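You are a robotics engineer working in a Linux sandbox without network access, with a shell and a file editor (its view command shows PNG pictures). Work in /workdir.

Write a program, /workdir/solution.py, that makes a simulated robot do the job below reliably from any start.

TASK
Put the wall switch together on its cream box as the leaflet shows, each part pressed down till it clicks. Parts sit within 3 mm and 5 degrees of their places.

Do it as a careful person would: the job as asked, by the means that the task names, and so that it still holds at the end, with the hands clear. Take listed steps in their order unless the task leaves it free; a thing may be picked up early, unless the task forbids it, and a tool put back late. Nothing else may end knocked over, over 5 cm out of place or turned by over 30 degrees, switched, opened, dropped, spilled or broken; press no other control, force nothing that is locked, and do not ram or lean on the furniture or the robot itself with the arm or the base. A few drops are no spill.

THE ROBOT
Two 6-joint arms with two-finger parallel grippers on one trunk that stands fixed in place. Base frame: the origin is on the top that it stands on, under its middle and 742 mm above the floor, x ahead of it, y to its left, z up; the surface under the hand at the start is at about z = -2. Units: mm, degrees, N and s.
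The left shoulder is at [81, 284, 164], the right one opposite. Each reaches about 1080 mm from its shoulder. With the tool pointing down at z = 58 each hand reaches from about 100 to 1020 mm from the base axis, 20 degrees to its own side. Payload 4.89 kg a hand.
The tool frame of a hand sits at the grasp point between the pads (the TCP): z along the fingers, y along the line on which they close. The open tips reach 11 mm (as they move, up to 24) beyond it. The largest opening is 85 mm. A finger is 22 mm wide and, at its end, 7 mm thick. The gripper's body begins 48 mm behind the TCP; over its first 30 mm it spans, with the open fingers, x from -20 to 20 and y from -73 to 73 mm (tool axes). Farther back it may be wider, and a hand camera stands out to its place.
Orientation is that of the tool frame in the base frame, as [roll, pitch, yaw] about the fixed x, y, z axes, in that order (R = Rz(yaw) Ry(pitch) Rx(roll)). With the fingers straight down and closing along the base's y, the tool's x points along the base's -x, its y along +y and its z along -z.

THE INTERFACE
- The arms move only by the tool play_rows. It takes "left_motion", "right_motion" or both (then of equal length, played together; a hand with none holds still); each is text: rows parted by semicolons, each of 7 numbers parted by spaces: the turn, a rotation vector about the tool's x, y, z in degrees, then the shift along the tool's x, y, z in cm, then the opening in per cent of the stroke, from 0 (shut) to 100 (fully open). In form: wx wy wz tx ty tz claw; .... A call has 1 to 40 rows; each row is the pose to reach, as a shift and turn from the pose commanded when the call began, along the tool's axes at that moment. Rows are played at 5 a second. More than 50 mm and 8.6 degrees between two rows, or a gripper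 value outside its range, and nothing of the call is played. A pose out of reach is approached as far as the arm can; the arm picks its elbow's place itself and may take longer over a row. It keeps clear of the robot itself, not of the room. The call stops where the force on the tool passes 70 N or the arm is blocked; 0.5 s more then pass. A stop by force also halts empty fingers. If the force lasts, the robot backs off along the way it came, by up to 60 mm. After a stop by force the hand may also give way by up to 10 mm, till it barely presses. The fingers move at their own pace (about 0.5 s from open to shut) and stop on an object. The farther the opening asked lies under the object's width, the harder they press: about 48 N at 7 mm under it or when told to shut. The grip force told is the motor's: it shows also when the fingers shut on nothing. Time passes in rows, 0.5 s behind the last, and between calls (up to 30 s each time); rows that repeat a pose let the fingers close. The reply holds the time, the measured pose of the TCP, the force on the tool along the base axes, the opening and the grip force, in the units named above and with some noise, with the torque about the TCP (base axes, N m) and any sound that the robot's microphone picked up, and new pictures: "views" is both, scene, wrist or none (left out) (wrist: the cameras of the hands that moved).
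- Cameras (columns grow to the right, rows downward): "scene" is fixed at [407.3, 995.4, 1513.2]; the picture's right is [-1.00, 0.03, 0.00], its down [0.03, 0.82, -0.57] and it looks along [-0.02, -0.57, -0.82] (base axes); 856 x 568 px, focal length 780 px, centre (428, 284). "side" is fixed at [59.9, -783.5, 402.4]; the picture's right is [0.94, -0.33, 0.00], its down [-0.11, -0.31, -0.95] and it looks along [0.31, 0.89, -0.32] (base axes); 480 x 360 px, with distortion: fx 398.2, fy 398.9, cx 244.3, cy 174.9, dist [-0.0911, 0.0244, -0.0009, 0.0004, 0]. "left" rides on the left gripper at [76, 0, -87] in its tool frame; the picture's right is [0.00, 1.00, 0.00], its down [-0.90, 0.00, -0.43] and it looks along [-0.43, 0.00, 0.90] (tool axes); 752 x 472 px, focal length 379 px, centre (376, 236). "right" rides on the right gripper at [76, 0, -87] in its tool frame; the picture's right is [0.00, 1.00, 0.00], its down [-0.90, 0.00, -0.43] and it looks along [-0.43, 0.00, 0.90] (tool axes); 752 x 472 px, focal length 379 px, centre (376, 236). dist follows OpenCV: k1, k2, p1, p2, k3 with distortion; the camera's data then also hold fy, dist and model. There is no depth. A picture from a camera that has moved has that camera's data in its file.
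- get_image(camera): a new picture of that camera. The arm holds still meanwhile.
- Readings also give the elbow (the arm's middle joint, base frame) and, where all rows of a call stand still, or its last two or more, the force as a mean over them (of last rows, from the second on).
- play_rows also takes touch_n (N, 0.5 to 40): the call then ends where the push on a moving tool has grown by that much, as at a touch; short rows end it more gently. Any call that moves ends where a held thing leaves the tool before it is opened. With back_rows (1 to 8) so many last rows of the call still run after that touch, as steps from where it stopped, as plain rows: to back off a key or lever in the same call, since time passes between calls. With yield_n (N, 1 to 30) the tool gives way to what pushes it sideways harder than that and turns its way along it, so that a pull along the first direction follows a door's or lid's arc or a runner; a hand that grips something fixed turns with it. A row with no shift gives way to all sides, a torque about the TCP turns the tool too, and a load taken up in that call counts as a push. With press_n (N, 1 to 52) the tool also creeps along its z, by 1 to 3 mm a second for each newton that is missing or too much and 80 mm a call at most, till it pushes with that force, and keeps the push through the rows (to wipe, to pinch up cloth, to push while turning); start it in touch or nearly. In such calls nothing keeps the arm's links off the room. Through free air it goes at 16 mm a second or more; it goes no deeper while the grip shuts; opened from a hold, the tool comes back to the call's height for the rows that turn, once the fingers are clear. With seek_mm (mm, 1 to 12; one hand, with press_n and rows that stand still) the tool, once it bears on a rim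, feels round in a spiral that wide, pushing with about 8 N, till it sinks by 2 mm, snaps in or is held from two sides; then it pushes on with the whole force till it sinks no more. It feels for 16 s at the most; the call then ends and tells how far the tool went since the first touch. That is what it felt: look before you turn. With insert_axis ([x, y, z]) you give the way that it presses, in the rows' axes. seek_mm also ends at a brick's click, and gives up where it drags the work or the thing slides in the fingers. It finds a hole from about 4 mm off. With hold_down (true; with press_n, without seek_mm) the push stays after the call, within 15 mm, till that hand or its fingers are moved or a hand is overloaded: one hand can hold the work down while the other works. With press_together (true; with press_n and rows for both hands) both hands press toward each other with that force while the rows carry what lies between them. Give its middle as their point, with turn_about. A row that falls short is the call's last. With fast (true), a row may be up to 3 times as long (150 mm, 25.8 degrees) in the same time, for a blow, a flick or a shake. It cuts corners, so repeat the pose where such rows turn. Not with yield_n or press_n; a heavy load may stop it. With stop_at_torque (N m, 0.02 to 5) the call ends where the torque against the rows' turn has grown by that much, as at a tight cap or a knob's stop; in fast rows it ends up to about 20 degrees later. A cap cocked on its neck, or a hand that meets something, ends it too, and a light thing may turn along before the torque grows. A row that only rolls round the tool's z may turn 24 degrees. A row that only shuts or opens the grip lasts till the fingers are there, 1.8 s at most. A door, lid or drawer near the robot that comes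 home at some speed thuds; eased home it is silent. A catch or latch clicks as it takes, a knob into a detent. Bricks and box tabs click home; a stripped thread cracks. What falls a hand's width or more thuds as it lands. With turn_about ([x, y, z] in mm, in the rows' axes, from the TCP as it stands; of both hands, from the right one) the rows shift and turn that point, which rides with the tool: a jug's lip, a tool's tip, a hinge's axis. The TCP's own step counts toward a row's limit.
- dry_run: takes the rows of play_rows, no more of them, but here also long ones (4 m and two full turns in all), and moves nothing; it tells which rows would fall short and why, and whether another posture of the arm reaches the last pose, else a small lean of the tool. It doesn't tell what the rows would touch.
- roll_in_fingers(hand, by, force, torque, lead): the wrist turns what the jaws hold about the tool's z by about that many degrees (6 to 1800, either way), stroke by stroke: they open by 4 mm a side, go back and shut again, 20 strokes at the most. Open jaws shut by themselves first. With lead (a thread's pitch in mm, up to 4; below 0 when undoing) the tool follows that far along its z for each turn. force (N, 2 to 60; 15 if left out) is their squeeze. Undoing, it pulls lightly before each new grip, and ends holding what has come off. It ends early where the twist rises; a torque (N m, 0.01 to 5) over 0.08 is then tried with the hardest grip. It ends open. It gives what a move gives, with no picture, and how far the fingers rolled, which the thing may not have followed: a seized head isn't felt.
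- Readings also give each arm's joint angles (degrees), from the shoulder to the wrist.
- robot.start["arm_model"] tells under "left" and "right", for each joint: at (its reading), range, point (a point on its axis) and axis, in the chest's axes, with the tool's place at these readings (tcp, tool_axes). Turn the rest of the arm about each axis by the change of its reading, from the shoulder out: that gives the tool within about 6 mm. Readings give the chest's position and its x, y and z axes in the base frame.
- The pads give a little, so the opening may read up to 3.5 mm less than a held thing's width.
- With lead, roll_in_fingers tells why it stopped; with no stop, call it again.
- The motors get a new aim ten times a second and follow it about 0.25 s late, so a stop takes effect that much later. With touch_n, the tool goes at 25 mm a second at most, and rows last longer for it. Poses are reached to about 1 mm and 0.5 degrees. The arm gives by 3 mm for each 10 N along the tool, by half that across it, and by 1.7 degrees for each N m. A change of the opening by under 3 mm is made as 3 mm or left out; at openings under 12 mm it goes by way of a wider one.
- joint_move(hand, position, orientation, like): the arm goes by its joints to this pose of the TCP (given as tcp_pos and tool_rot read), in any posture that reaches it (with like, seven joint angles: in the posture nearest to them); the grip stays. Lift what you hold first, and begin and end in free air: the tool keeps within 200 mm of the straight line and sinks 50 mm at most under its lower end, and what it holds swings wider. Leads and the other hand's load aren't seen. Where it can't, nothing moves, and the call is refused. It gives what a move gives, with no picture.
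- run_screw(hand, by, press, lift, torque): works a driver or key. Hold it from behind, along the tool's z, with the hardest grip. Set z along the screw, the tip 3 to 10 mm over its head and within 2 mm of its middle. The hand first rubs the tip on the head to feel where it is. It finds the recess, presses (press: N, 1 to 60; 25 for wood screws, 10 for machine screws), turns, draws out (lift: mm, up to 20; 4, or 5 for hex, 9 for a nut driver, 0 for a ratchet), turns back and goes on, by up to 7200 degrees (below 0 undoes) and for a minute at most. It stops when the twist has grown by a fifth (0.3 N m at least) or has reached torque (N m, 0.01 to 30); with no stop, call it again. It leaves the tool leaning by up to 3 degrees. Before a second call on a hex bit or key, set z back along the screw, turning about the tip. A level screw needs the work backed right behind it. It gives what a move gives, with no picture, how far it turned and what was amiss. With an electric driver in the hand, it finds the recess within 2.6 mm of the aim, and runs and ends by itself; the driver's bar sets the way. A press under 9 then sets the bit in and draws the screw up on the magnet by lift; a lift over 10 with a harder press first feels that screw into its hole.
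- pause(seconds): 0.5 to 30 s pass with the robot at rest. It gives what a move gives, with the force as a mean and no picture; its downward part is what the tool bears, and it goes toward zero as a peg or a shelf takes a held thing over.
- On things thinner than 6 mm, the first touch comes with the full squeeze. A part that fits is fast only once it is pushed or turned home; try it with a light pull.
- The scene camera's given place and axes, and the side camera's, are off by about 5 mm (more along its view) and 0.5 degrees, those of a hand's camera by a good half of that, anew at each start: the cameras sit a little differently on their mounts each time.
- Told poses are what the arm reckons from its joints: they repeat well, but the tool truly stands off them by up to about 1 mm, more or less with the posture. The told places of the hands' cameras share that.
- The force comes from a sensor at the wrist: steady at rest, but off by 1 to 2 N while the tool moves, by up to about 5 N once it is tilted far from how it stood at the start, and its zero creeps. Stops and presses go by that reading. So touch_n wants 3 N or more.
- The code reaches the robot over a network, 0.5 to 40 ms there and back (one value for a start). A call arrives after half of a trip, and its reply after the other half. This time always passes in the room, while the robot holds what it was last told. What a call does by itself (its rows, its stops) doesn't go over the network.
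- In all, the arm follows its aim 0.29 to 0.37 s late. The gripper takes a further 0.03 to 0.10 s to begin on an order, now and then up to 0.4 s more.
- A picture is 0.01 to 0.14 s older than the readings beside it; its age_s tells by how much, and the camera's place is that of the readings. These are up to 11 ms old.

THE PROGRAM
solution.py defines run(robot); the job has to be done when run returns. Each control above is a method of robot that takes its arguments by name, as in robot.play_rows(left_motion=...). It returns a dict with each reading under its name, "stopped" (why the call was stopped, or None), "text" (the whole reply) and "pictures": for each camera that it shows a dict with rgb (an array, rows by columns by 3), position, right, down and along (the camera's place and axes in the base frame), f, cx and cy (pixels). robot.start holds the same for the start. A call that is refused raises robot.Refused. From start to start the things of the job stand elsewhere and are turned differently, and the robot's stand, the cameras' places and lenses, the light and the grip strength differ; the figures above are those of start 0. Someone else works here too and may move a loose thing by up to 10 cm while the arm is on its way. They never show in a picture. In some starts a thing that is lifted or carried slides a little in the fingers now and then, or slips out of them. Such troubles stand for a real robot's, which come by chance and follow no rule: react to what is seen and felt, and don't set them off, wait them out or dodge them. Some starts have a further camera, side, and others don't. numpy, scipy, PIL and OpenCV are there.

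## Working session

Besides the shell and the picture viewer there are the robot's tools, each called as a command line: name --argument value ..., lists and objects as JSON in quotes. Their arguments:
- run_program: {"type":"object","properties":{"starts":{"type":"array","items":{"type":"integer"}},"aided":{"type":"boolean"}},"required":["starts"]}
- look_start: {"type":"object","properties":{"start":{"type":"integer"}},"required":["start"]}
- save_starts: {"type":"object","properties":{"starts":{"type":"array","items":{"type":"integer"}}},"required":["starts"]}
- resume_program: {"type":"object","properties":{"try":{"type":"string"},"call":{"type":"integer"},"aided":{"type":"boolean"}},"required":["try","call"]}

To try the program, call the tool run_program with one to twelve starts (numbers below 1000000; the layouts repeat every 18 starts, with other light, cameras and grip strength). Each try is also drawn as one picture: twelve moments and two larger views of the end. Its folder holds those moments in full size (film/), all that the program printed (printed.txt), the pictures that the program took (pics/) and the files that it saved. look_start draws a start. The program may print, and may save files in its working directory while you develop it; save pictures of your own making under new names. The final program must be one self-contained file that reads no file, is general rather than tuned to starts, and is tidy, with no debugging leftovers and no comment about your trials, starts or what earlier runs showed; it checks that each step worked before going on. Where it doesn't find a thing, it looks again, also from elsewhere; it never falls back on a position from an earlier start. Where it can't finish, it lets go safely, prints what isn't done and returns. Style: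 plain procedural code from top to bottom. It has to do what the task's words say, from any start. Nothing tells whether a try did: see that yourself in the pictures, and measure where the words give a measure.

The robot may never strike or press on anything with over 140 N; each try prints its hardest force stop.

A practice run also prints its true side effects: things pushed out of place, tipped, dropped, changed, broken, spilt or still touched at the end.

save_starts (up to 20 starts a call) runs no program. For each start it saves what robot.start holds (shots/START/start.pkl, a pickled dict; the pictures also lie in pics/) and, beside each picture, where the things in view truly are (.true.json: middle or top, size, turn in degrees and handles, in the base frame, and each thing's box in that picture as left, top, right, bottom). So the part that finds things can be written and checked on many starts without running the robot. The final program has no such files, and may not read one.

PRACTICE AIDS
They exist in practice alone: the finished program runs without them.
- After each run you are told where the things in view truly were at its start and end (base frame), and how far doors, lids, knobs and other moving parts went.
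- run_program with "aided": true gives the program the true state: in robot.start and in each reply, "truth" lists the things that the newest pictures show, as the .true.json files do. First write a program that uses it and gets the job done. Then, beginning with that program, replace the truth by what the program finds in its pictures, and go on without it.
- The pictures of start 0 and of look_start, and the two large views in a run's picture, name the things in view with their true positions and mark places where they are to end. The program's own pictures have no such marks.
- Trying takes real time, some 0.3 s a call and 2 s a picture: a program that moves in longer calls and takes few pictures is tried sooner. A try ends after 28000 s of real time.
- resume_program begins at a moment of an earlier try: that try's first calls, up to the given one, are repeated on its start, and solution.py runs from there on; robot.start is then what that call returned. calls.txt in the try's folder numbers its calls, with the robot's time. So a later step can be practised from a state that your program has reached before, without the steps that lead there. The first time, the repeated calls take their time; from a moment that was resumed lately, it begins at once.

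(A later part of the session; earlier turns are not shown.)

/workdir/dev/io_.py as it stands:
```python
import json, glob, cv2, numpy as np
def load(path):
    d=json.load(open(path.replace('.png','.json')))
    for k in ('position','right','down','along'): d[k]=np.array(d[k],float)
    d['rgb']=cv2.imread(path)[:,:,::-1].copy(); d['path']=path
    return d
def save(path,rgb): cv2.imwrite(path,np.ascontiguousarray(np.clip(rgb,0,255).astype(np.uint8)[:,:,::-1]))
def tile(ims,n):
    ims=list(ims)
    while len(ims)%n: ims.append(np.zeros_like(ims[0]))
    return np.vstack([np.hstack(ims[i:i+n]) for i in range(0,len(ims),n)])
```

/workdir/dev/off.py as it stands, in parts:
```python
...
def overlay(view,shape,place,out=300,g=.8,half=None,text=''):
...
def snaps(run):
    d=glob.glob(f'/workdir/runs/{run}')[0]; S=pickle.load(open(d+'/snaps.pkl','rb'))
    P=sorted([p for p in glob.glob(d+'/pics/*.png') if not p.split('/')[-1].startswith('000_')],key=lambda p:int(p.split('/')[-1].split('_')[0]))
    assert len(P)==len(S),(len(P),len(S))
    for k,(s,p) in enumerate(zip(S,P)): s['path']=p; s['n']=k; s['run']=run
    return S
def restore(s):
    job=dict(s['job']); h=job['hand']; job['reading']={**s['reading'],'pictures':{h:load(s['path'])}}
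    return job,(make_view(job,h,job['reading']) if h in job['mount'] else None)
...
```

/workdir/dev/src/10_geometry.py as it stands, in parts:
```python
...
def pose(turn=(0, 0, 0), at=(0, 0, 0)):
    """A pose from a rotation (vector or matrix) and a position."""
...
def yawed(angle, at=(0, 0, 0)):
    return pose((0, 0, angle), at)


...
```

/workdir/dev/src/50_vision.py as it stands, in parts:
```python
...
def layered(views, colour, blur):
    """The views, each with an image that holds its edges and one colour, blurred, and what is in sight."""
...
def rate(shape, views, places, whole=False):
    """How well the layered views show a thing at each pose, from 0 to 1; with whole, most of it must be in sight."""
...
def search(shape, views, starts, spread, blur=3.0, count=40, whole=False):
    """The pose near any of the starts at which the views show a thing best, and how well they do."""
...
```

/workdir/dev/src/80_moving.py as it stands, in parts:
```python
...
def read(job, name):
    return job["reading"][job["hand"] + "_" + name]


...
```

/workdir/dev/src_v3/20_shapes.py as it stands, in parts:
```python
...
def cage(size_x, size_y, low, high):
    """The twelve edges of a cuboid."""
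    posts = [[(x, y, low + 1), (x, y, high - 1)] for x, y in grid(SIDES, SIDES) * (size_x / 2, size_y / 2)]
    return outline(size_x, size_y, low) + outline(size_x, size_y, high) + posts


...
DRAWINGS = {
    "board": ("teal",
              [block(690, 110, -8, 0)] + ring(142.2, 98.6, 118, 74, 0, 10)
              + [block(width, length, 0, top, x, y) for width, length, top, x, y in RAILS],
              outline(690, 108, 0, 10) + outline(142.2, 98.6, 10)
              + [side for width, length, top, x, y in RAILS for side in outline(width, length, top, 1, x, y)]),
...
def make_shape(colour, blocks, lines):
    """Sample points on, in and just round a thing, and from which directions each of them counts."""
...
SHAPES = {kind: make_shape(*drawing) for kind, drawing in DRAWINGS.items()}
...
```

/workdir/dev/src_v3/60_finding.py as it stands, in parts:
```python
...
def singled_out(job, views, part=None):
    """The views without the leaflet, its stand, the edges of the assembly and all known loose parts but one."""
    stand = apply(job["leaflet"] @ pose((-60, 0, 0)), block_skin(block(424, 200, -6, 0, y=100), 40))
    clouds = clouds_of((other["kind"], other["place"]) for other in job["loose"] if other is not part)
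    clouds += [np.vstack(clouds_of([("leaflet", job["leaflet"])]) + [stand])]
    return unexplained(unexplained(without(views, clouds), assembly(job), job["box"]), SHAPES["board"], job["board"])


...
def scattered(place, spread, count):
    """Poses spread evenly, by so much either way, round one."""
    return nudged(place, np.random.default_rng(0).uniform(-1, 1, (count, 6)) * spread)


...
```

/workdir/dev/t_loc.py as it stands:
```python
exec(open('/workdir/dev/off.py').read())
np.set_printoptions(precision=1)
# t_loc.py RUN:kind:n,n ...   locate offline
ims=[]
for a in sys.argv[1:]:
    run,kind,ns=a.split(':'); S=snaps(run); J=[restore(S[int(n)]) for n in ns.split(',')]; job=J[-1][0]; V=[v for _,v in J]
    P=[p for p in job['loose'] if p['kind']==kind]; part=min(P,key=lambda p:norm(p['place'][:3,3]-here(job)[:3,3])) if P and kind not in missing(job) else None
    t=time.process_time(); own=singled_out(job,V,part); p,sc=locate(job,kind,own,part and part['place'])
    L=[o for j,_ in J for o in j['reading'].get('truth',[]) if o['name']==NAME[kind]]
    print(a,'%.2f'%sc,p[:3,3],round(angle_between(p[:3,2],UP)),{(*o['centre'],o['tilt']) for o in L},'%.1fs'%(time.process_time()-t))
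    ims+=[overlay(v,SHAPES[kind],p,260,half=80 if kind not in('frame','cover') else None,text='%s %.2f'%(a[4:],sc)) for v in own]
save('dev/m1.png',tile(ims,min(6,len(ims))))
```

run_program --starts '[42,49,38,63]' --aided true

```text
start 42: the program ran to its end; ended at 1132 s after 656 calls; force stops 0; side effects: none; picture: runs/023_start42/film.png
truly, at the start (base frame, mm): support frame middle [270.0, 323.0, 11.0], turned 60.0 degrees; switch mechanism middle [308.0, 212.0, 12.0], turned 1.0 degrees; switch mechanism middle [174.0, 241.0, 13.0], turned -179.0 degrees; slim outlet insert middle [313.0, 58.0, 11.0], turned 1.0 degrees; rocker key middle [238.0, -173.0, 11.0], turned 67.0 degrees; rocker key middle [317.0, -163.0, 3.0], turned 0.0 degrees; cover plate middle [297.0, -351.0, 12.0], turned 40.0 degrees; wall switch leaflet middle [476.0, 9.0, 129.0], turned -89.0 degrees
truly, at the end (base frame, mm): support frame middle [246.0, -32.0, 35.0], turned 91.0 degrees; switch mechanism middle [246.0, -8.0, 34.0], turned -89.0 degrees; switch mechanism middle [247.0, -56.0, 34.0], turned -89.0 degrees; slim outlet insert middle [246.0, -32.0, 38.0], turned -89.0 degrees; rocker key middle [246.0, -8.0, 52.0], turned 91.0 degrees; rocker key middle [247.0, -56.0, 52.0], turned 91.0 degrees; cover plate middle [246.0, -32.0, 47.0], turned 91.0 degrees; surface box middle [246.0, -32.0, 22.0], turned -89.0 degrees; wall switch board middle [245.0, -31.0, 5.0], turned -89.0 degrees; wall switch leaflet middle [476.0, 9.0, 129.0], turned -89.0 degrees
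Trying again: the right hand met something on its way to [269. 326.  33.]
Trying again: the frame is not in the fingers
The frame clicked into place.
Trying again: the mechanism is not in the fingers
The mechanism clicked into place.
Trying again: the mechanism is not in the fingers
The mechanism clicked into place.
Trying again: the outlet is not in the fingers
Trying again: the outlet is the wrong way round
The outlet clicked into place.
Trying again: the rocker is not in the fingers
The rocker clicked into place.
Trying again: the rocker is not in the fingers
The rocker clicked into place.
Trying again: the cover is not in the fingers
Trying again: the cover is not in the fingers
The cover clicked into place.
VERDICT 7/7 in place, latched 7 []
clock 1132 real 1466 cpu 350 calls 522 pics 126

start 49: the program ran to its end; ended at 2369 s after 865 calls; force stops 0; side effects: none; picture: runs/023_start49/film.png
truly, at the start (base frame, mm): support frame middle [350.0, 267.0, 10.0], turned -32.0 degrees; switch mechanism middle [317.0, 91.0, 12.0], turned -12.0 degrees; switch mechanism middle [223.0, 193.0, 13.0], turned -130.0 degrees; slim outlet insert middle [226.0, 109.0, 13.0], turned -145.0 degrees; rocker key middle [248.0, -146.0, 9.0], turned -171.0 degrees; rocker key middle [181.0, -156.0, 9.0], turned -102.0 degrees; cover plate middle [226.0, -334.0, 9.0], turned 167.0 degrees; wall switch leaflet middle [471.0, -90.0, 127.0], turned -96.0 degrees
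truly, at the end (base frame, mm): support frame middle [236.0, 6.0, 34.0], turned -102.0 degrees; switch mechanism middle [241.0, 30.0, 33.0], turned -102.0 degrees; switch mechanism middle [230.0, -17.0, 33.0], turned -102.0 degrees; slim outlet insert middle [236.0, 6.0, 36.0], turned -102.0 degrees; rocker key middle [364.0, -18.0, 4.0], turned -88.0 degrees; rocker key middle [241.0, 29.0, 51.0], turned 78.0 degrees; cover plate middle [226.0, -334.0, 9.0], turned 167.0 degrees; surface box middle [236.0, 6.0, 20.0], turned -102.0 degrees; wall switch board middle [235.0, 6.0, 3.0], turned -102.0 degrees; wall switch leaflet middle [471.0, -90.0, 127.0], turned -96.0 degrees
Trying again: the frame is not in the fingers
The frame clicked into place.
Trying again: the mechanism is not in the fingers
Trying again: the mechanism is not in the fingers
The mechanism clicked into place.
Trying again: the mechanism is not in the fingers
The mechanism clicked into place.
Trying again: the outlet is not in the fingers
Trying again: the right hand lifted the box along from [243.  23.  82.]
Trying again: the left hand lifted the box along from [243.  22.  82.]
The outlet clicked into place.
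Trying again: the rocker is not in the fingers
Trying again: the rocker doesn't go into its place
Trying again: the rocker doesn't go into its place
Trying again: there is no way to take hold of the rocker
Trying again: there is no way to take hold of the rocker
The rocker clicked into place.
Trying again: there is no way to take hold of the rocker
Trying again: there is no way to take hold of the rocker
Trying again: there is no way to take hold of the rocker
Trying again: there is no way to take hold of the rocker
Trying again: there is no way to take hold of the rocker
Trying again: there is no way to take hold of the rocker
Trying again: there is no way to take hold of the rocker
Trying again: there is no way to take hold of the rocker
Trying again: there is no way to take hold of the rocker
Trying again: there is no way to take hold of the rocker
Trying again: there is no way to take hold of the rocker
Trying again: there is no way to take hold of the rocker
Trying again: there is no way to take hold of the rocker
Trying again: there is no way to take hold of the rocker
Trying again: there is no way to take hold of the rocker
Giving up: too many setbacks with the rocker. Not put in: rocker, cover.
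VERDICT 5/7 in place, latched 5 []
clock 2369 real 3540 cpu 1554 calls 662 pics 190

start 38: the program ran to its end; ended at 1059 s after 572 calls; force stops 0; side effects: none; picture: runs/023_start38/film.png
truly, at the start (base frame, mm): support frame middle [158.0, 223.0, 9.0], turned -72.0 degrees; switch mechanism middle [246.0, 152.0, 7.0], turned 5.0 degrees; switch mechanism middle [235.0, 87.0, 12.0], turned -88.0 degrees; slim outlet insert middle [160.0, 123.0, 12.0], turned 155.0 degrees; rocker key middle [277.0, -196.0, 7.0], turned 65.0 degrees; rocker key middle [297.0, -251.0, 7.0], turned -117.0 degrees; cover plate middle [292.0, -367.0, 13.0], turned -83.0 degrees; wall switch leaflet middle [444.0, -91.0, 125.0], turned -80.0 degrees
truly, at the end (base frame, mm): support frame middle [222.0, -85.0, 32.0], turned 102.0 degrees; switch mechanism middle [227.0, -108.0, 31.0], turned 102.0 degrees; switch mechanism middle [217.0, -61.0, 31.0], turned 102.0 degrees; slim outlet insert middle [222.0, -85.0, 34.0], turned -78.0 degrees; rocker key middle [227.0, -108.0, 48.0], turned -78.0 degrees; rocker key middle [217.0, -61.0, 49.0], turned -79.0 degrees; cover plate middle [222.0, -85.0, 43.0], turned -78.0 degrees; surface box middle [222.0, -85.0, 19.0], turned -78.0 degrees; wall switch board middle [221.0, -84.0, 2.0], turned -78.0 degrees; wall switch leaflet middle [444.0, -91.0, 125.0], turned -80.0 degrees
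Trying again: the frame is not in the fingers
The frame clicked into place.
Trying again: the mechanism is not in the fingers
The mechanism clicked into place.
Trying again: the mechanism is not in the fingers
The mechanism clicked into place.
Trying again: the outlet is not in the fingers
The outlet clicked into place.
Trying again: the rocker is not in the fingers
The rocker clicked into place.
Trying again: the rocker is not in the fingers
The rocker clicked into place.
Trying again: the cover is not in the fingers
The cover clicked into place.
VERDICT 7/7 in place, latched 7 []
clock 1059 real 1355 cpu 334 calls 451 pics 116

start 63: the program ran to its end; ended at 1191 s after 670 calls; force stops 0; side effects: none; picture: runs/023_start63/film.png
truly, at the start (base frame, mm): support frame middle [217.0, 290.0, 12.0], turned -99.0 degrees; switch mechanism middle [145.0, 241.0, 16.0], turned -19.0 degrees; switch mechanism middle [220.0, 113.0, 16.0], turned -127.0 degrees; slim outlet insert middle [246.0, 36.0, 16.0], turned -180.0 degrees; rocker key middle [235.0, -277.0, 12.0], turned 62.0 degrees; rocker key middle [298.0, -200.0, 12.0], turned 87.0 degrees; cover plate middle [271.0, -395.0, 15.0], turned 31.0 degrees; wall switch leaflet middle [470.0, -28.0, 130.0], turned -90.0 degrees
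truly, at the end (base frame, mm): support frame middle [229.0, -67.0, 36.0], turned 97.0 degrees; switch mechanism middle [232.0, -90.0, 35.0], turned -83.0 degrees; switch mechanism middle [226.0, -43.0, 35.0], turned -83.0 degrees; slim outlet insert middle [229.0, -67.0, 39.0], turned -83.0 degrees; rocker key middle [226.0, -43.0, 53.0], turned 97.0 degrees; rocker key middle [232.0, -90.0, 53.0], turned -82.0 degrees; cover plate middle [229.0, -67.0, 48.0], turned -83.0 degrees; surface box middle [229.0, -67.0, 23.0], turned -83.0 degrees; wall switch board middle [228.0, -66.0, 6.0], turned -83.0 degrees; wall switch leaflet middle [470.0, -28.0, 130.0], turned -90.0 degrees
Trying again: the frame is not in the fingers
The frame clicked into place.
Trying again: the mechanism is not in the fingers
The mechanism clicked into place.
Trying again: the mechanism is not in the fingers
Trying again: the right hand lifted the box along from [232. -88.  70.]
The mechanism clicked into place.
Trying again: the outlet is not in the fingers
Trying again: the outlet is the wrong way round
Trying again: the outlet is not in the fingers
The outlet clicked into place.
Trying again: the rocker is not in the fingers
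The rocker clicked into place.
Trying again: the rocker is not in the fingers
The rocker clicked into place.
Trying again: the cover is not in the fingers
The cover clicked into place.
VERDICT 7/7 in place, latched 7 []
clock 1191 real 1519 cpu 392 calls 532 pics 127
```

```bash
cd /workdir; cat dev/lg.sh; a=$(grep -n "DROP outlet" runs/023_start49/log.txt | cut -d: -f1); sed -n "$a,\$p" runs/023_start49/log.txt | grep -v "travel\|measure_hold\|let_go\|set_width\|set_in/press\|press_home/\|HEARD" | head -n 135 | cut -c1-150
```

```text
#!/bin/bash
# lg.sh RUN pattern before after  (first match)
grep -m1 -B$3 -A$4 -E "$2" /workdir/runs/$1/log.txt | sed -E 's/^ +//; s/, / /g; s/ose now lies on.*/TOUCH/; s/np.float64//g; s/ +/ /g' | cut -c1-${5:-140}
DROP outlet 6
     636.8 put_in r [236.7, 3.6, 134.7] [-179.7, 3.1, -102.5] [0.3, -0.5, -0.5] 50.9 0.0  
FAIL put_in RuntimeError('the outlet is not in the fingers')
     640.3 get_clear/feel_to r [236.7, 4.2, 150.8] [-179.7, 3.1, -102.5] [0.4, -0.5, -0.3] 35.7 0.0  
PLAN outlet [236.7   4.   48.2] y-102.5 t0.3 ('right', 45.0, 57, 0, 17, '[ 0.   0.  29.4]', 'final') (0.1s)
    PIC 68
    PIC 69
search ['review'] outlet 0.19 [-30.2  97.6   2.4] y-13.1 t69.9 err [-270.2   88.6  -52.6] tilt 26 (0.4s)
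search ['review'] outlet 0.54 [240.7   9.5  56.4] y-103.4 t28.1 err [0.7 0.5 1.4] tilt 26 (2.4s)
PLAN outlet [240.7   9.5  56.4] y-103.4 t28.1 ('right', 45.0, 57, 28, 17, '[ 0.   0.  29.4]', 'final') (0.1s)
    PIC 70
search ['pick_up'] outlet 0.57 [240.6   9.4  56. ] y-102.4 t29.2 err [0.6 0.4 1. ] tilt 26 (0.1s)
     660.5 pick_up/feel_to r [242.4, 22.1, 82.5] [-178.5, -28.3, -103.4] [-0.9, -0.3, -0.7] 57.4 0.1  
     664.2 pick_up r [241.8, 23.4, 137.6] [-178.5, -28.3, -103.4] [-1.0, -0.5, -1.5] 45.2 53.0  
    PIC 71
search ['pick_up'] other 0.31 [235.7   6.6  39.3] y-102.2 t0.0 (0.3s)
search ['pick_up'] other 0.31 [235.9   6.6  39.3] y-102.5 t0.0 (0.6s)
     669.9 pick_up/feel_to r [242.8, 22.5, 83.2] [-178.6, -28.1, -103.3] [-0.6, -0.9, -0.5] 45.2 52.2  ose now lies on the row's line, as far along as
FAIL pick_up RuntimeError('the right hand lifted the box along from [243.  23.  82.]')
     674.9 get_clear/feel_to r [241.3, 22.7, 150.2] [-178.6, -28.1, -103.3] [-0.8, -0.2, -1.3] 53.6 0.0  
PLAN outlet [240.3   8.9  57.3] y-103.3 t28.1 ('left', 45.0, 57, 28, 17, '[ 0.   0.  29.4]', 'final') (0.1s)
    PIC 72
    PIC 73
search ['review'] rocker 0.67 [ 181.8 -157.5    9.7] y-102.2 t0.4 err [ 0.8 -1.5  0.7] tilt 0 (0.1s)
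search ['review'] outlet 0.16 [ 151.2 -226.3   16.7] y147.0 t91.4 err [ -88.8 -236.3  -38.3] tilt 26 (0.3s)
search ['review'] outlet 0.53 [240.3   9.   56. ] y-102.1 t26.7 err [ 0.3 -1.   1. ] tilt 26 (2.4s)
PLAN outlet [240.3   9.   56. ] y-102.1 t26.7 ('left', 45.0, 57, 27, 17, '[ 0.   0.  29.4]', 'final') (0.1s)
    PIC 74
search ['pick_up'] outlet 0.40 [239.5   9.4  56.4] y-99.5 t29.9 err [-0.5 -0.6  1.4] tilt 26 (0.0s)
     703.3 pick_up/feel_to l [243.4, 21.7, 82.0] [179.6, -26.5, -102.3] [-1.6, 0.9, 0.6] 57.4 0.0  
     706.9 pick_up l [243.4, 21.3, 136.9] [179.1, -26.5, -102.1] [-1.2, 1.4, -0.5] 45.2 52.7  
    PIC 75
search ['pick_up'] other 0.30 [235.7   5.5  37.7] y-102.5 t0.0 (0.3s)
search ['pick_up'] other 0.27 [236.3   6.5  44.4] y-102.3 t0.0 (0.5s)
     711.8 pick_up/feel_to l [243.5, 21.8, 87.9] [179.6, -26.4, -102.4] [-2.0, 1.3, 0.4] 45.2 53.0  ose now lies on the row's line, as far along as th
FAIL pick_up RuntimeError('the left hand lifted the box along from [243.  22.  82.]')
     716.6 get_clear/feel_to l [244.3, 21.9, 149.9] [179.6, -26.4, -102.4] [-1.7, 0.6, 0.3] 53.6 0.1  
PLAN outlet [240.5   9.1  61.6] y-102.4 t26.4 ('left', 45.0, 57, 26, 17, '[ 0.   0.  29.4]', 'final') (0.1s)
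    PIC 76
    PIC 77
search ['review'] outlet 0.30 [-48.4 310.6  16.9] y123.6 t34.7 err [-288.4  301.6  -38.1] tilt 26 (0.4s)
search ['review'] outlet 0.56 [240.3   9.4  55.5] y-102.4 t25.6 err [0.3 0.4 0.5] tilt 26 (2.4s)
PLAN outlet [240.3   9.4  55.5] y-102.4 t25.6 ('left', 45.0, 57, 26, 17, '[ 0.   0.  29.4]', 'final') (0.1s)
    PIC 78
search ['pick_up'] outlet 0.49 [240.    7.1  55.8] y-100.8 t26.2 err [ 0.  -1.9  0.8] tilt 26 (0.0s)
     745.8 pick_up/feel_to l [243.2, 22.0, 82.3] [-179.7, 25.4, 77.6] [-1.4, 0.9, 1.1] 57.4 0.1  
     749.5 pick_up l [243.1, 22.0, 136.6] [-179.7, 25.4, 77.6] [-1.5, 0.9, 0.0] 44.8 53.3  
    PIC 79
search ['pick_up'] other 0.56 [235.7   5.6  39.2] y-102.3 t0.0 (0.2s)
    PIC 80
HOLD outlet shift [-0.6  0.2 -0.8] turn [-0.  -0.8  0. ]
search ['line_up'] other 0.57 [235.8   5.3  38.5] y-102.3 t0.0 (0.2s)
     757.3 line_up/feel_to l [235.8, 5.6, 105.8] [-179.8, -1.0, 77.5] [0.0, -0.5, 0.4] 44.8 53.2  
    PIC 81
HOLD outlet shift [ 0.1 -0.3  0. ] turn [-0.  -0.2  0. ]
search ['line_up'] other 0.59 [235.8   5.5  38.5] y-102.3 t0.0 (0.3s)
     760.5 line_up/feel_to l [235.6, 5.6, 99.0] [179.7, -1.0, 78.1] [-0.2, -0.3, 0.8] 44.8 53.1  
     766.2 set_in/feel_to l [235.5, 6.1, 67.1] [-179.9, -1.0, 77.7] [0.2, -0.2, 2.3] 44.8 53.2  ose now lies on the row's line, as far along as the to
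PRESS outlet held 10 proud 1.3 clicks 3
PRESS outlet shut 56 proud -1.2 clicks 4
     784.6 put_in/press_home l [235.9, 5.9, 134.2] [180.0, 0.1, 77.7] [-0.4, -0.3, 1.0] 0.0 43.1  
PLAN rocker [ 250.8 -150.1    7.2] y-171.1 t0.3 ('left', 44.8, 57, 0, 29, '[ 0.   0.  20.2]', 'final') (0.7s)
    PIC 82
    PIC 83
search ['review'] rocker 0.69 [ 181.1 -157.    10.3] y-102.3 t0.7 err [ 0.1 -1.   1.3] tilt 0 (0.2s)
search ['review'] rocker 0.74 [ 247.8 -147.2   13.6] y-171.4 t177.7 err [-0.2 -1.2  4.6] tilt 0 (0.7s)
PLAN rocker [ 247.6 -147.3    8.6] y-171.4 t2.3 ('left', 44.8, 57, 2, 29, '[ 0.   0.  20.2]', 'final') (0.1s)
    PIC 84
search ['pick_up'] rocker 0.65 [ 248.2 -146.8    9.6] y-170.8 t1.1 err [ 0.2 -0.8  0.6] tilt 0 (0.1s)
     804.7 pick_up/feel_to l [248.2, -146.8, 28.5] [-179.8, -2.4, -171.5] [-0.9, 0.4, 1.0] 57.4 0.0  
     808.4 pick_up l [248.6, -146.7, 84.2] [-179.8, -2.4, -171.5] [-0.7, 0.3, 0.6] 44.5 53.1  
    PIC 85
HOLD rocker shift [-1.9 -0.1 -0.1] turn [ 0.  -0.9 -0. ]
search ['line_up'] other 0.60 [235.5   5.2  38.3] y-102.2 t0.0 (0.2s)
     818.3 line_up/feel_to l [240.6, 30.3, 90.7] [-179.7, -0.8, 78.0] [-0.2, 0.3, 0.3] 44.5 52.8  
    PIC 86
HOLD rocker shift [ 0.9 -0.  -1.5] turn [ 0.  -0.3 -0. ]
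search ['line_up'] other 0.64 [235.6   5.5  38.9] y-102.2 t0.0 (0.3s)
     821.8 line_up/feel_to l [241.4, 30.3, 84.1] [179.8, -0.8, 77.5] [-0.7, -0.1, 1.2] 44.5 52.9  
     823.2 put_in/feel_to l [241.4, 30.1, 77.4] [179.8, -0.8, 77.5] [-1.1, 0.2, 0.9] 44.5 52.5  
DROP rocker -6
     826.0 put_in l [240.6, 30.0, 107.8] [179.8, -0.8, 77.5] [-0.6, -0.2, 0.6] 51.3 0.1  
FAIL put_in RuntimeError('the rocker is not in the fingers')
     830.5 get_clear/feel_to l [240.9, 29.9, 149.9] [179.8, -1.3, 77.5] [-0.7, 0.1, 0.4] 36.5 0.0  
PLAN rocker [240.4  29.3  48.9] y77.5 t0.2 ('left', 44.8, 51, 0, 50, '[ 0.   0.  24.2]', 'final') (0.3s)
    PIC 87
    PIC 88
search ['review'] rocker 0.62 [ 181.6 -155.5   11.5] y-103.0 t0.9 err [0.6 0.5 2.5] tilt 0 (0.1s)
search ['review'] rocker 0.37 [-43.9  92.2   5.3] y170.3 t29.5 err [-281.9   66.2  -53.7] tilt 90 (0.4s)
search ['review'] rocker 0.29 [235.7   4.   48.6] y-100.9 t166.5 err [ -2.3 -22.  -10.4] tilt 90 (2.7s)
search ['review'] rocker 0.37 [-35.   90.    9.3] y-128.4 t32.2 err [-273.    64.   -49.7] tilt 90 (0.4s)
search ['review'] rocker 0.28 [237.9   5.1  53.4] y-104.3 t163.4 err [ -0.1 -20.9  -5.6] tilt 90 (2.6s)
    PIC 89
    PIC 90
search ['review'] rocker 0.44 [-46.8 412.8  14.6] y-140.5 t150.6 err [-284.8  386.8  -44.4] tilt 90 (0.6s)
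search ['review'] rocker 0.39 [237.9  24.8  58.8] y52.2 t88.3 err [-0.1 -1.2 -0.2] tilt 90 (2.6s)
PLAN rocker [ 181.6 -155.5   11.5] y-103.0 t0.9 ('left', 44.8, 57, 1, 29, '[ 0.   0.  20.2]', 'final') (0.1s)
    PIC 91
    PIC 92
search ['review'] rocker 0.66 [ 180.6 -156.2    9.4] y-102.1 t1.2 err [-0.4 -0.2  0.4] tilt 0 (0.6s)
search ['review'] rocker 0.53 [280.6 158.2   9.8] y-160.3 t24.9 err [ 42.6 132.2 -49.2] tilt 90 (0.4s)
search ['review'] rocker 0.61 [244.5  72.7  40.9] y-96.0 t110.6 err [  6.5  46.7 -18.1] tilt 90 (1.8s)
PLAN rocker [ 180.6 -156.2    9.4] y-102.1 t1.2 ('left', 44.8, 57, 1, 36, '[ 0.   0.  22.7]', 'final') (0.1s)
    PIC 93
search ['pick_up'] rocker 0.62 [ 180.7 -157.4    9.3] y-103.5 t2.9 err [-0.3 -1.4  0.3] tilt 0 (0.1s)
     888.2 pick_up/feel_to l [180.7, -155.7, 32.1] [-179.4, 1.4, 77.9] [-0.3, 0.0, 1.1] 57.4 0.2  
     891.8 pick_up l [181.2, -156.4, 87.5] [-179.5, 1.0, 78.4] [-0.3, 0.0, 0.0] 44.5 43.2  
    PIC 94
HOLD rocker shift [-2.3  0.1  1.5] turn [-0.  1.  0.]
search ['line_up'] other 0.52 [235.7   5.2  38.5] y-102.0 t0.0 (0.2s)
     899.3 line_up/feel_to l [241.9, 30.7, 99.7] [-179.8, 0.9, 78.3] [-0.8, -0.1, 2.0] 44.5 43.3  ose now lies on the row's line, as far along as the 
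    PIC 95
HOLD rocker shift [ 1.1 -0.3 -2.1] turn [-0.  -2.4  0. ]
search ['line_up'] other 0.58 [235.6   5.3  38.5] y-102.2 t0.0 (0.4s)
     902.6 line_up/feel_to l [242.0, 30.2, 99.8] [-179.8, 0.7, 78.3] [-0.5, -0.2, 2.0] 44.5 43.4  ose now lies on the row's line, as far along as the 
     903.9 set_in/feel_to l [242.1, 29.7, 99.7] [-179.7, -0.2, 78.3] [0.0, -0.3, 1.7] 44.5 43.1  ose now lies on the row's line, as far along as the t
PRESS rocker held 10 proud 26.8 clicks 4
     924.7 put_in/set_in l [245.0, 29.6, 99.6] [-179.7, -0.3, 76.6] [-1.3, 3.0, 10.3] 44.5 43.4  
PRESS rocker held 10 proud 26.9 clicks 4
     943.1 put_in/set_in l [240.9, 26.8, 99.4] [-179.2, 0.1, 77.4] [-1.0, 0.2, 9.6] 44.5 43.3  
PRESS rocker held 10 proud 26.7 clicks 4
     947.5 set_in/feel_to l [240.8, 27.4, 128.9] [-179.1, -0.1, 77.4] [-0.5, -0.1, 0.8] 44.5 43.1  
    PIC 96
HOLD rocker shift [0.6 0.2 0. ] turn [-0.   3.5  0. ]
search ['line_up'] other 0.49 [241.5   3.8  38.4] y-102.8 t0.0 (0.2s)
     954.4 line_up/feel_to l [246.3, 28.6, 99.5] [179.9, 1.7, 77.3] [-0.6, -0.1, 2.2] 44.5 43.4  ose now lies on the row's line, as far along as the t
    PIC 97
HOLD rocker shift [-0.2  0.   0.4] turn [-0.  -0.1  0. ]
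search ['line_up'] other 0.46 [241.4   3.9  38.7] y-103.0 t0.0 (0.4s)
     957.7 line_up/feel_to l [246.4, 28.5, 99.5] [179.9, 1.6, 77.3] [-0.8, -0.1, 2.2] 44.5 42.6  ose now lies on the row's line, as far along as the t
     959.0 set_in/feel_to l [246.4, 28.5, 99.5] [179.9, 1.6, 77.3] [-0.7, -0.2, 2.1] 44.5 42.9  ose now lies on the row's line, as far along as the to
PRESS rocker held 10 proud 26.1 clicks 4
     979.7 put_in/set_in l [248.9, 27.4, 99.4] [179.8, 1.7, 76.0] [-1.0, 2.7, 6.8] 44.5 43.5  
PRESS rocker held 10 proud 25.9 clicks 4
     999.3 put_in/set_in l [248.7, 26.4, 99.2] [179.7, 1.7, 77.4] [1.2, -1.0, 8.9] 44.5 43.2  
```

```bash
cd /workdir && a=$(grep -n " 999.3 " runs/023_start49/log.txt | cut -d: -f1); sed -n "$a,\$p" runs/023_start49/log.txt | grep -v "travel\|measure_hold\|let_go\|set_width\|set_in/press\|press_home/\|HEARD\|line_up\|HOLD\|rocker 0.[0-3]" | head -n 75 | cut -c1-170; grep "leaflet" runs/023_start49/log.txt
```

```text
     999.3 put_in/set_in l [248.7, 26.4, 99.2] [179.7, 1.7, 77.4] [1.2, -1.0, 8.9] 44.5 43.2  
PRESS rocker held 10 proud 26.1 clicks 4
    1003.7 set_in/feel_to l [247.6, 26.5, 128.6] [-179.8, 1.6, 77.4] [-0.3, -0.4, 0.4] 44.5 42.9  
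FAIL put_in RuntimeError("the rocker doesn't go into its place")
    1005.6 get_clear/feel_to l [247.7, 26.5, 149.9] [-179.8, 1.6, 77.4] [-0.5, 0.1, 0.1] 44.5 43.4  
    1010.8 lay_down/feel_to l [89.9, -118.6, 30.6] [-180.0, 2.0, 80.0] [-1.0, 0.5, 0.7] 44.5 42.9  
    1013.0 lay_down/feel_to l [91.0, -118.5, 23.8] [-180.0, 2.0, 80.0] [-0.6, 0.1, 1.0] 44.5 42.9  ose now lies on the row's line, as far along as the tool got
    1014.1 lay_down/press l [90.1, -118.6, 23.9] [-179.9, 2.0, 80.0] [-1.4, 0.9, 5.8] 44.5 43.0  
    1015.2 lay_down/press l [90.1, -118.6, 23.9] [-180.0, 2.0, 80.0] [-1.0, 0.0, 0.5] 44.5 42.7  
PLAN rocker [244.5  72.7  40.9] y-96.0 t110.6 ('right', 44.8, 57, 51, 55, '[-16.1   0.   16.9]', '[270.  150.    8.8] y-120.0 t0.0') (0.9s)
    PIC 98
    PIC 99
search ['review'] rocker 0.58 [199.8   2.2  49.2] y-98.5 t89.8 err [-56.2 -20.8  -9.8] tilt 90 (2.8s)
PLAN rocker [199.8   2.2  49.2] y-98.5 t89.8 ('right', 44.8, 51, 50, 52, '[-16.8   0.   16.8]', '[180.  165.    0.8] y-20.0 t0.0') (1.9s)
    PIC 100
    PIC 101
search ['review'] rocker 0.79 [  90.9 -120.4    1.3] y-100.3 t0.7 err [ 0.9 -1.4  0.3] tilt 0 (0.2s)
search ['review'] rocker 0.51 [195.3 -12.2  30.1] y168.6 t96.5 err [-60.7 -35.2 -28.9] tilt 90 (2.9s)
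search ['review'] rocker 0.53 [194.  -18.   30.1] y165.5 t96.4 err [-62.  -41.  -28.9] tilt 90 (2.7s)
PLAN rocker [194.  -18.   30.1] y165.5 t96.4 None (7.7s)
    PIC 102
    PIC 103
search ['review'] rocker 0.78 [  90.6 -120.5    1.3] y-100.4 t0.6 err [ 0.6 -1.5  0.3] tilt 0 (0.2s)
search ['review'] rocker 0.54 [259.6  27.1  64.9] y168.6 t86.1 err [3.6 4.1 5.9] tilt 90 (2.6s)
PLAN rocker [259.6  27.1  64.9] y168.6 t86.1 ('right', 44.8, 57, 50, 56, '[-17.1   0.   17.3]', '[120.   75.    0.8] y-160.0 t0.0') (1.3s)
    PIC 104
    PIC 105
search ['review'] rocker 0.73 [  89.4 -122.6   -0.6] y-101.5 t1.3 err [-0.6 -3.6 -1.6] tilt 0 (0.1s)
search ['review'] rocker 0.43 [-44.4  73.   17.5] y120.2 t73.9 err [-134.4  192.    16.5] tilt 0 (0.4s)
search ['review'] rocker 0.40 [235.   -0.3  41.6] y74.2 t173.3 err [-21.  -23.3 -17.4] tilt 90 (2.6s)
search ['review'] rocker 0.43 [-44.4  73.   17.5] y120.2 t73.9 err [-134.4  192.    16.5] tilt 0 (0.4s)
search ['review'] rocker 0.40 [235.1   0.1  42.7] y-105.6 t173.6 err [-20.9 -22.9 -16.3] tilt 90 (2.5s)
    PIC 106
    PIC 107
search ['review'] rocker 0.74 [  90.4 -121.6   -0. ] y-101.3 t1.6 err [ 0.4 -2.6 -1. ] tilt 0 (0.2s)
search ['review'] rocker 0.41 [-40.6 142.9  11.5] y41.4 t138.8 err [-130.6  261.9   10.5] tilt 0 (0.4s)
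search ['review'] rocker 0.42 [195.4   4.4  45.8] y170.7 t111.7 err [-60.6 -18.6 -13.2] tilt 90 (2.6s)
PLAN rocker [  90.4 -121.6   -0. ] y-101.3 t1.6 ('left', 44.8, 57, 2, 29, '[ 0.   0.  20.2]', 'final') (0.1s)
    PIC 108
    PIC 109
search ['review'] rocker 0.78 [  89.8 -120.3    5.4] y-100.1 t178.3 err [-0.2 -1.3  4.4] tilt 0 (0.7s)
search ['review'] rocker 0.47 [161.7 -15.3  31.5] y122.7 t62.4 err [-94.3 -38.3 -27.5] tilt 90 (2.1s)
PLAN rocker [  89.8 -120.5    0.4] y-100.1 t1.7 ('left', 44.8, 57, 2, 29, '[ 0.   0.  20.2]', 'final') (0.1s)
    PIC 110
search ['pick_up'] rocker 0.72 [  89.4 -120.7    0.9] y-101.6 t2.9 err [-0.6 -1.7 -0.1] tilt 0 (0.1s)
    1149.6 pick_up/feel_to l [90.0, -119.7, 20.5] [-179.7, 1.5, 79.6] [-0.8, 0.2, 1.4] 57.4 0.0  
    1153.2 pick_up l [90.2, -119.5, 75.0] [-179.7, 1.6, 80.1] [-0.7, 0.4, 0.6] 44.5 43.2  
    PIC 111
    PIC 112
    1165.7 set_in/feel_to l [242.6, 28.8, 96.1] [-179.6, 1.7, 77.7] [-0.7, 0.2, 1.3] 44.5 43.2  ose now lies on the row's line, as far along as the tool got
PRESS rocker held 10 proud 25.4 clicks 4
    1186.2 put_in/set_in l [241.2, 31.0, 96.2] [180.0, 2.3, 76.9] [-2.2, -1.6, 9.9] 44.5 42.4  
PRESS rocker held 10 proud 25.7 clicks 4
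    1204.7 put_in/set_in l [245.0, 33.0, 95.5] [-180.0, 1.6, 78.3] [-2.8, 1.5, 12.1] 44.5 44.3  
PRESS rocker held 10 proud 25.0 clicks 4
    1208.0 set_in/feel_to l [244.2, 34.2, 125.4] [-179.8, 1.5, 78.4] [-0.5, 0.3, 0.4] 44.5 43.3  
    PIC 113
    PIC 114
    1219.1 set_in/feel_to l [241.7, 28.9, 95.7] [179.8, 1.3, 78.1] [-0.9, 0.0, 1.3] 44.5 43.0  ose now lies on the row's line, as far along as the tool got
PRESS rocker held 10 proud 25.5 clicks 4
    1239.6 put_in/set_in l [237.4, 28.4, 95.4] [179.5, 1.3, 79.5] [0.6, -0.9, 8.7] 44.5 43.7  
PRESS rocker held 10 proud 25.4 clicks 4
    1259.2 put_in/set_in l [241.1, 27.1, 95.1] [179.8, 1.3, 80.8] [-1.9, 0.2, 9.5] 44.5 43.6  
PRESS rocker held 10 proud 25.0 clicks 4
    1263.6 set_in/feel_to l [240.6, 27.6, 125.3] [179.9, 1.2, 80.9] [-0.8, 0.3, 0.3] 44.5 43.6  
FAIL put_in RuntimeError("the rocker doesn't go into its place")
    1265.6 get_clear/feel_to l [240.3, 27.9, 150.0] [179.9, 1.2, 80.9] [-0.4, 0.4, 0.8] 44.5 43.7  
    1270.7 lay_down/feel_to l [89.9, -119.5, 26.6] [180.0, 1.6, 79.9] [-0.5, 0.1, 0.7] 44.5 43.3  
    1272.7 lay_down/feel_to l [90.0, -119.6, 20.0] [180.0, 1.6, 79.9] [-1.0, -0.1, 1.6] 44.5 43.5  ose now lies on the row's line, as far along as the tool got
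    1273.8 lay_down/press l [90.0, -119.8, 20.0] [-179.9, 1.2, 79.9] [-0.4, 1.1, 3.7] 44.5 43.1  
PLAN rocker [161.7 -15.3  31.5] y122.7 t62.4 ('right', 44.8, 51, 24, 45, '[15.6  0.  16.1]', '[120.   75.    0.8] y80.0 t0.0') (2.7s)
    PIC 115
    PIC 116
search ['review'] cover 0.66 [ 228.8 -332.7   10. ] y167.1 t6.7 err [2.8 1.3 1. ] tilt 7 (0.1s)
search ['review'] rocker 0.77 [  91.  -119.2    2.1] y-100.9 t1.5 err [ 1.  -0.2  1.1] tilt 0 (0.1s)
search ['find_part'] leaflet 0.64 [376.  -79.8  -0.8] y-96.2 t60.0 (3.5s)
search ['find_part'] leaflet 0.64 [376.  -79.8  -0.8] y-96.2 t60.0 (1.3s)
```

```bash
cd /workdir && cat dev/show.py | head -20; OMP_NUM_THREADS=1 python3 dev/t_loc.py 023_start49:rocker:87,88 023_start49:rocker:89,90 023_start49:rocker:91,92; python3 dev/show.py 023_start49 2 0.8 87 88 89 90; ls -t dev/*.png | head -2
```

```text
exec(open('/workdir/dev/off.py').read())
# show.py RUN cols scale n n n ... [crop x0,y0,x1,y1]
S=snaps(sys.argv[1]); cols=int(sys.argv[2]); sc=float(sys.argv[3]); A=sys.argv[4:]; c=(0,0,752,472)
if ',' in A[-1]: c=tuple(map(int,A.pop().split(',')))
ims=[]
for n in map(int,A):
    im=cv2.resize(load(S[n]['path'])['rgb'][c[1]:c[3],c[0]:c[2]],None,fx=sc,fy=sc,interpolation=cv2.INTER_AREA if sc<1 else cv2.INTER_CUBIC); im=(255*(im/255.)**.8).astype(np.uint8)
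    cv2.putText(im,f"{n} {S[n]['where'][-1]}",(5,16),0,.5,(255,0,0),2); ims.append(im)
save('dev/m1.png',tile(ims,cols))
023_start49:rocker:87,88 0.37 [-43.9  92.2   5.3] 30 {(181.0, -156.0, 9.0, 0), (238.0, 26.0, 59.0, 90)} 5.5s
023_start49:rocker:89,90 0.44 [-46.8 412.8  14.6] 151 {(181.0, -156.0, 9.0, 0), (238.0, 26.0, 59.0, 90)} 5.6s
023_start49:rocker:91,92 0.61 [244.5  72.7  40.9] 111 {(181.0, -156.0, 9.0, 0), (238.0, 26.0, 59.0, 90)} 4.3s
dev/m1.png
dev/m2.png
```

View /workdir/dev/m1.png

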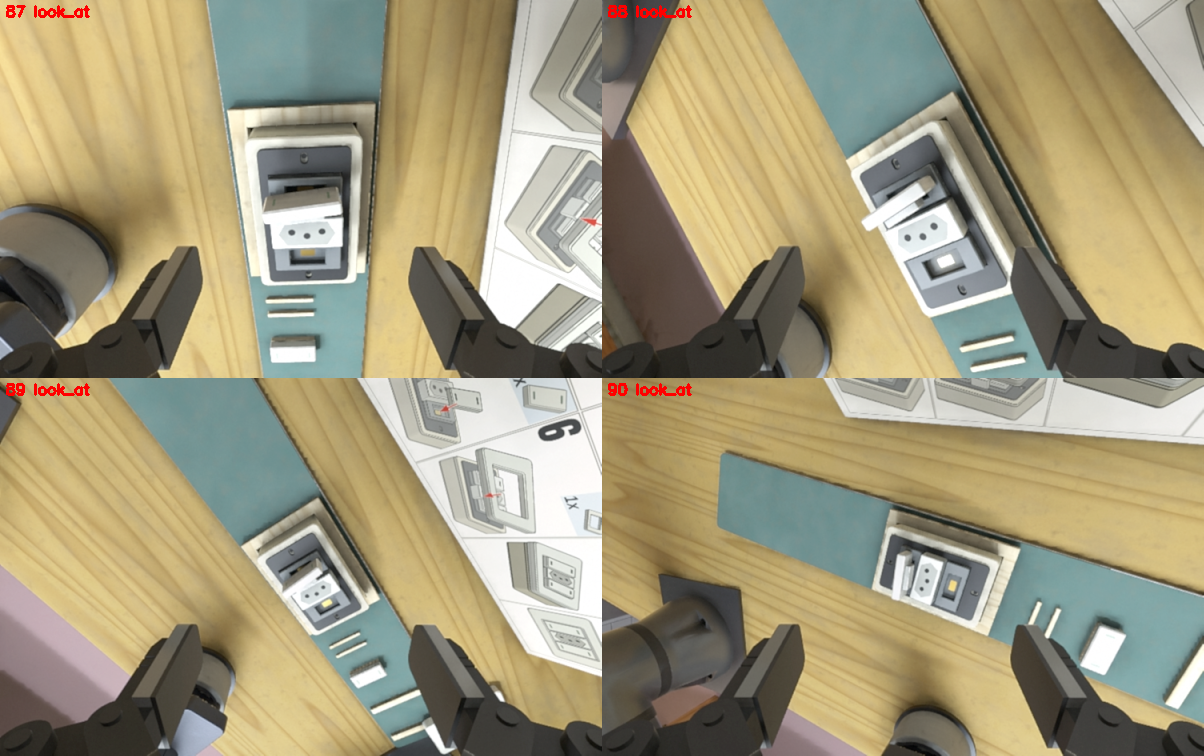

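```bash
cd /workdir && cat dev/t_dbg.py; python3 - <<'E'
import pickle
S=pickle.load(open('/workdir/runs/023_start49/snaps.pkl','rb')); last=None
for k,s in enumerate(S[86:],86):
    t=[(o['centre'],o['tilt'],o['yaw']) for o in s['reading']['truth'] if o['name']=='rocker key']
    if t!=last: print(k,round(s['reading']['clock']),s['where'][-1],t)
    last=t
E
grep -n "PLAN rocker" runs/023_start49/log.txt | tail -n 45 | cut -c1-150 | head -24
```

```text
exec(open('/workdir/dev/off.py').read())
np.set_printoptions(precision=0)
for a in sys.argv[1:]:
    run,n=a.split(':'); S=snaps(run); s=S[int(n)]; job=dict(s['job']); job['reading']=s['reading']; kind,at=STEPS[len(job['done'])]
    part=min([p for p in job['loose'] if p['kind']==kind],key=lambda p:norm(p['place'][:3,3]-here(job)[:3,3])); msg=a
    for it in range(5):
        t=time.time(); h=plan(job,part,part['place'],pose(at=at))
        if h is None: msg+=' NONE %.0fs'%(time.time()-t); break
        msg+=' | %s l%.0f f%.0f %.0fs'%(h['hand'][0],lean_of(part['place']@h['tool']),h['flaw'],time.time()-t)
        if 'via' not in h: break
        part['place']=h['via']; msg+=' -> %s t%.0f l%.0f'%(h['via'][:3,3],angle_between(h['via'][:3,2],UP),lean_of(h['via']@h['tool']))
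    print(msg)
86 818 line_up [([240.0, 30.0, 71.0], 1, 78.0), ([181.0, -156.0, 9.0], 0, -102.0)]
87 832 look_at [([238.0, 26.0, 59.0], 90, -54.0), ([181.0, -156.0, 9.0], 0, -102.0)]
94 895 line_up [([238.0, 26.0, 59.0], 90, -54.0), ([242.0, 29.0, 105.0], 2, -103.0)]
95 899 line_up [([238.0, 26.0, 59.0], 90, -32.0), ([242.0, 30.0, 77.0], 1, -102.0)]
96 950 line_up [([248.0, 26.0, 59.0], 90, -97.0), ([241.0, 30.0, 105.0], 3, -102.0)]
97 954 line_up [([248.0, 26.0, 59.0], 90, -86.0), ([246.0, 28.0, 77.0], 0, -103.0)]
98 1028 look_at [([256.0, 23.0, 59.0], 90, 177.0), ([90.0, -119.0, 1.0], 0, -100.0)]
111 1157 line_up [([256.0, 23.0, 59.0], 90, 177.0), ([247.0, 28.0, 106.0], 2, -103.0)]
112 1161 line_up [([256.0, 23.0, 59.0], 90, -13.0), ([242.0, 29.0, 77.0], 0, -102.0)]
113 1210 line_up [([262.0, 25.0, 59.0], 90, 179.0), ([241.0, 30.0, 106.0], 1, -102.0)]
114 1215 line_up [([262.0, 25.0, 60.0], 90, -7.0), ([241.0, 30.0, 77.0], 1, -102.0)]
115 1288 look_at [([364.0, -18.0, 4.0], 17, -88.0), ([90.0, -119.0, 1.0], 0, -100.0)]
124 1462 line_up [([364.0, -18.0, 4.0], 17, -88.0), ([241.0, 29.0, 106.0], 3, 78.0)]
125 1467 line_up [([364.0, -18.0, 4.0], 17, -88.0), ([242.0, 30.0, 70.0], 2, 78.0)]
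126 1514 look_at [([364.0, -18.0, 4.0], 17, -88.0), ([241.0, 29.0, 51.0], 1, 78.0)]
616:PLAN rocker [ 181.6 -155.5   11.5] y-103.0 t0.9 ('left', 44.8, 57, 1, 29, '[ 0.   0.  20.2]', 'final') (0.1s)
624:PLAN rocker [ 180.6 -156.2    9.4] y-102.1 t1.2 ('left', 44.8, 57, 1, 36, '[ 0.   0.  22.7]', 'final') (0.1s)
701:PLAN rocker [244.5  72.7  40.9] y-96.0 t110.6 ('right', 44.8, 57, 51, 55, '[-16.1   0.   16.9]', '[270.  150.    8.8] y-120.0 t0.0') (0.9s)
709:PLAN rocker [199.8   2.2  49.2] y-98.5 t89.8 ('right', 44.8, 51, 50, 52, '[-16.8   0.   16.8]', '[180.  165.    0.8] y-20.0 t0.0') (1.9s)
719:PLAN rocker [194.  -18.   30.1] y165.5 t96.4 None (7.7s)
727:PLAN rocker [259.6  27.1  64.9] y168.6 t86.1 ('right', 44.8, 57, 50, 56, '[-17.1   0.   17.3]', '[120.   75.    0.8] y-160.0 t0.0') (1.3s)
744:PLAN rocker [  90.4 -121.6   -0. ] y-101.3 t1.6 ('left', 44.8, 57, 2, 29, '[ 0.   0.  20.2]', 'final') (0.1s)
753:PLAN rocker [  89.8 -120.5    0.4] y-100.1 t1.7 ('left', 44.8, 57, 2, 29, '[ 0.   0.  20.2]', 'final') (0.1s)
828:PLAN rocker [161.7 -15.3  31.5] y122.7 t62.4 ('right', 44.8, 51, 24, 45, '[15.6  0.  16.1]', '[120.   75.    0.8] y80.0 t0.0') (2.7s)
837:PLAN rocker [361.3 -15.9   0.9] y92.3 t167.9 None (62.6s)
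843:PLAN rocker [363.1 -18.9   8.3] y96.2 t159.5 None (89.9s)
845:PLAN rocker [363.1 -18.9   8.3] y96.2 t159.5 None (90.0s)
851:PLAN rocker [363.2 -18.1   8.7] y92.8 t163.5 None (21.7s)
853:PLAN rocker [  91.  -119.2    2.1] y-100.9 t1.5 ('right', 44.8, 57, 2, 29, '[ 0.   0.  20.2]', 'final') (0.1s)
859:PLAN rocker [  90.5 -119.3    1.8] y-99.8 t2.8 ('left', 44.8, 57, 3, 29, '[ 0.   0.  20.2]', 'final') (0.1s)
900:PLAN rocker [363.2 -18.1   8.7] y92.8 t163.5 None (23.6s)
906:PLAN rocker [362.9 -17.7   8.5] y91.8 t163.4 None (28.6s)
908:PLAN rocker [362.9 -17.7   8.5] y91.8 t163.4 None (29.7s)
914:PLAN rocker [362.6 -18.2   9.3] y92.3 t163.6 None (9.9s)
935:PLAN rocker [361.3 -18.1   8.1] y92.4 t163.3 None (14.6s)
941:PLAN rocker [363.1 -18.1   9. ] y-87.9 t166.0 None (20.1s)
943:PLAN rocker [363.1 -18.1   9. ] y-87.9 t166.0 None (19.5s)
949:PLAN rocker [363.4 -17.6   8.4] y-87.7 t164.9 None (23.9s)
951:PLAN rocker [363.4 -17.6   8.4] y-87.7 t164.9 None (19.3s)
```

```bash
cd /workdir && OMP_NUM_THREADS=1 python3 dev/t_loc.py 023_start49:rocker:126,127 023_start49:rocker:117,118 023_start49:rocker:128,129
```

```text
023_start49:rocker:126,127 0.78 [362.9 -17.7   8.5] 163 {(241.0, 29.0, 51.0, 1), (364.0, -18.0, 4.0, 17)} 2.0s
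023_start49:rocker:117,118 0.69 [363.1 -18.9   8.3] 159 {(90.0, -119.0, 1.0, 0), (364.0, -18.0, 4.0, 17)} 2.0s
023_start49:rocker:128,129 0.71 [362.6 -18.2   9.3] 164 {(241.0, 29.0, 51.0, 1), (364.0, -18.0, 4.0, 17)} 2.0s
```

View /workdir/dev/m1.png

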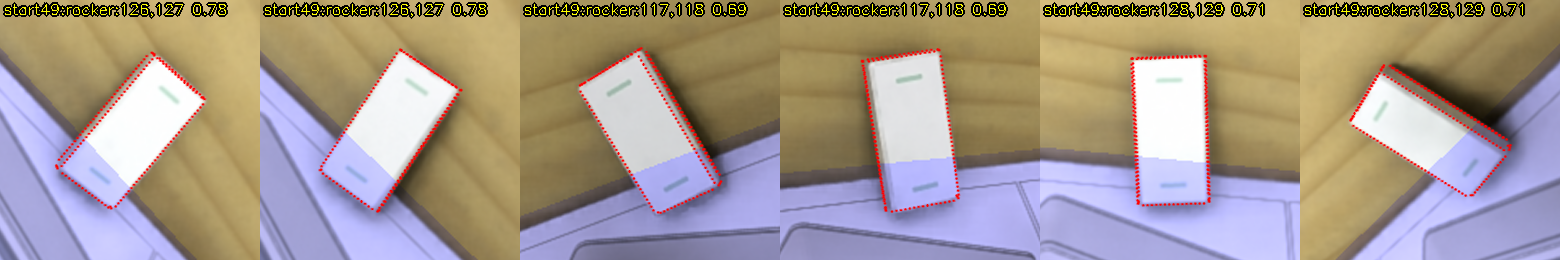

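```bash
cd /workdir
cat > /tmp/t.py <<'E'
exec(open('/workdir/dev/off.py').read())
S=snaps('023_start49'); ims=[]
for ns,c in (((87,88),(238,26,59)),((98,99,100,101,102,103,104,105),(256,23,59))):
    J=[restore(S[n]) for n in ns]; job=J[-1][0]; V=[v for _,v in J]
    st=np.concatenate([scattered(yawed(y,c)@pose((0,90,0)),(2,2,10,2,2,2),200) for y in range(0,360,20)])
    p,sc=search(SHAPES['rocker'],V,st,(1,1,2,.7,.7,.7),2,20); print(sc,p[:3,3],p[:3,2], rate(SHAPES['rocker'],layered(singled_out(job,V),'white',1),np.array([p]),True))
    sh=make_shape('white',DRAWINGS['rocker'][1],DRAWINGS['rocker'][2]+cage(12,23,-6.5,-0.5))
    ims+=[overlay(v,sh,p,300,half=65) for v in V]
save('dev/m1.png',tile(ims,5))
E
OMP_NUM_THREADS=1 python3 /tmp/t.py
```

```text
0.46097484354728246 [238.61  25.43  59.68] [ 0.08  1.   -0.01] [0.04]
0.5830156703462113 [256.61  22.96  59.58] [ 0.26  0.97 -0.01] [0.16]
```

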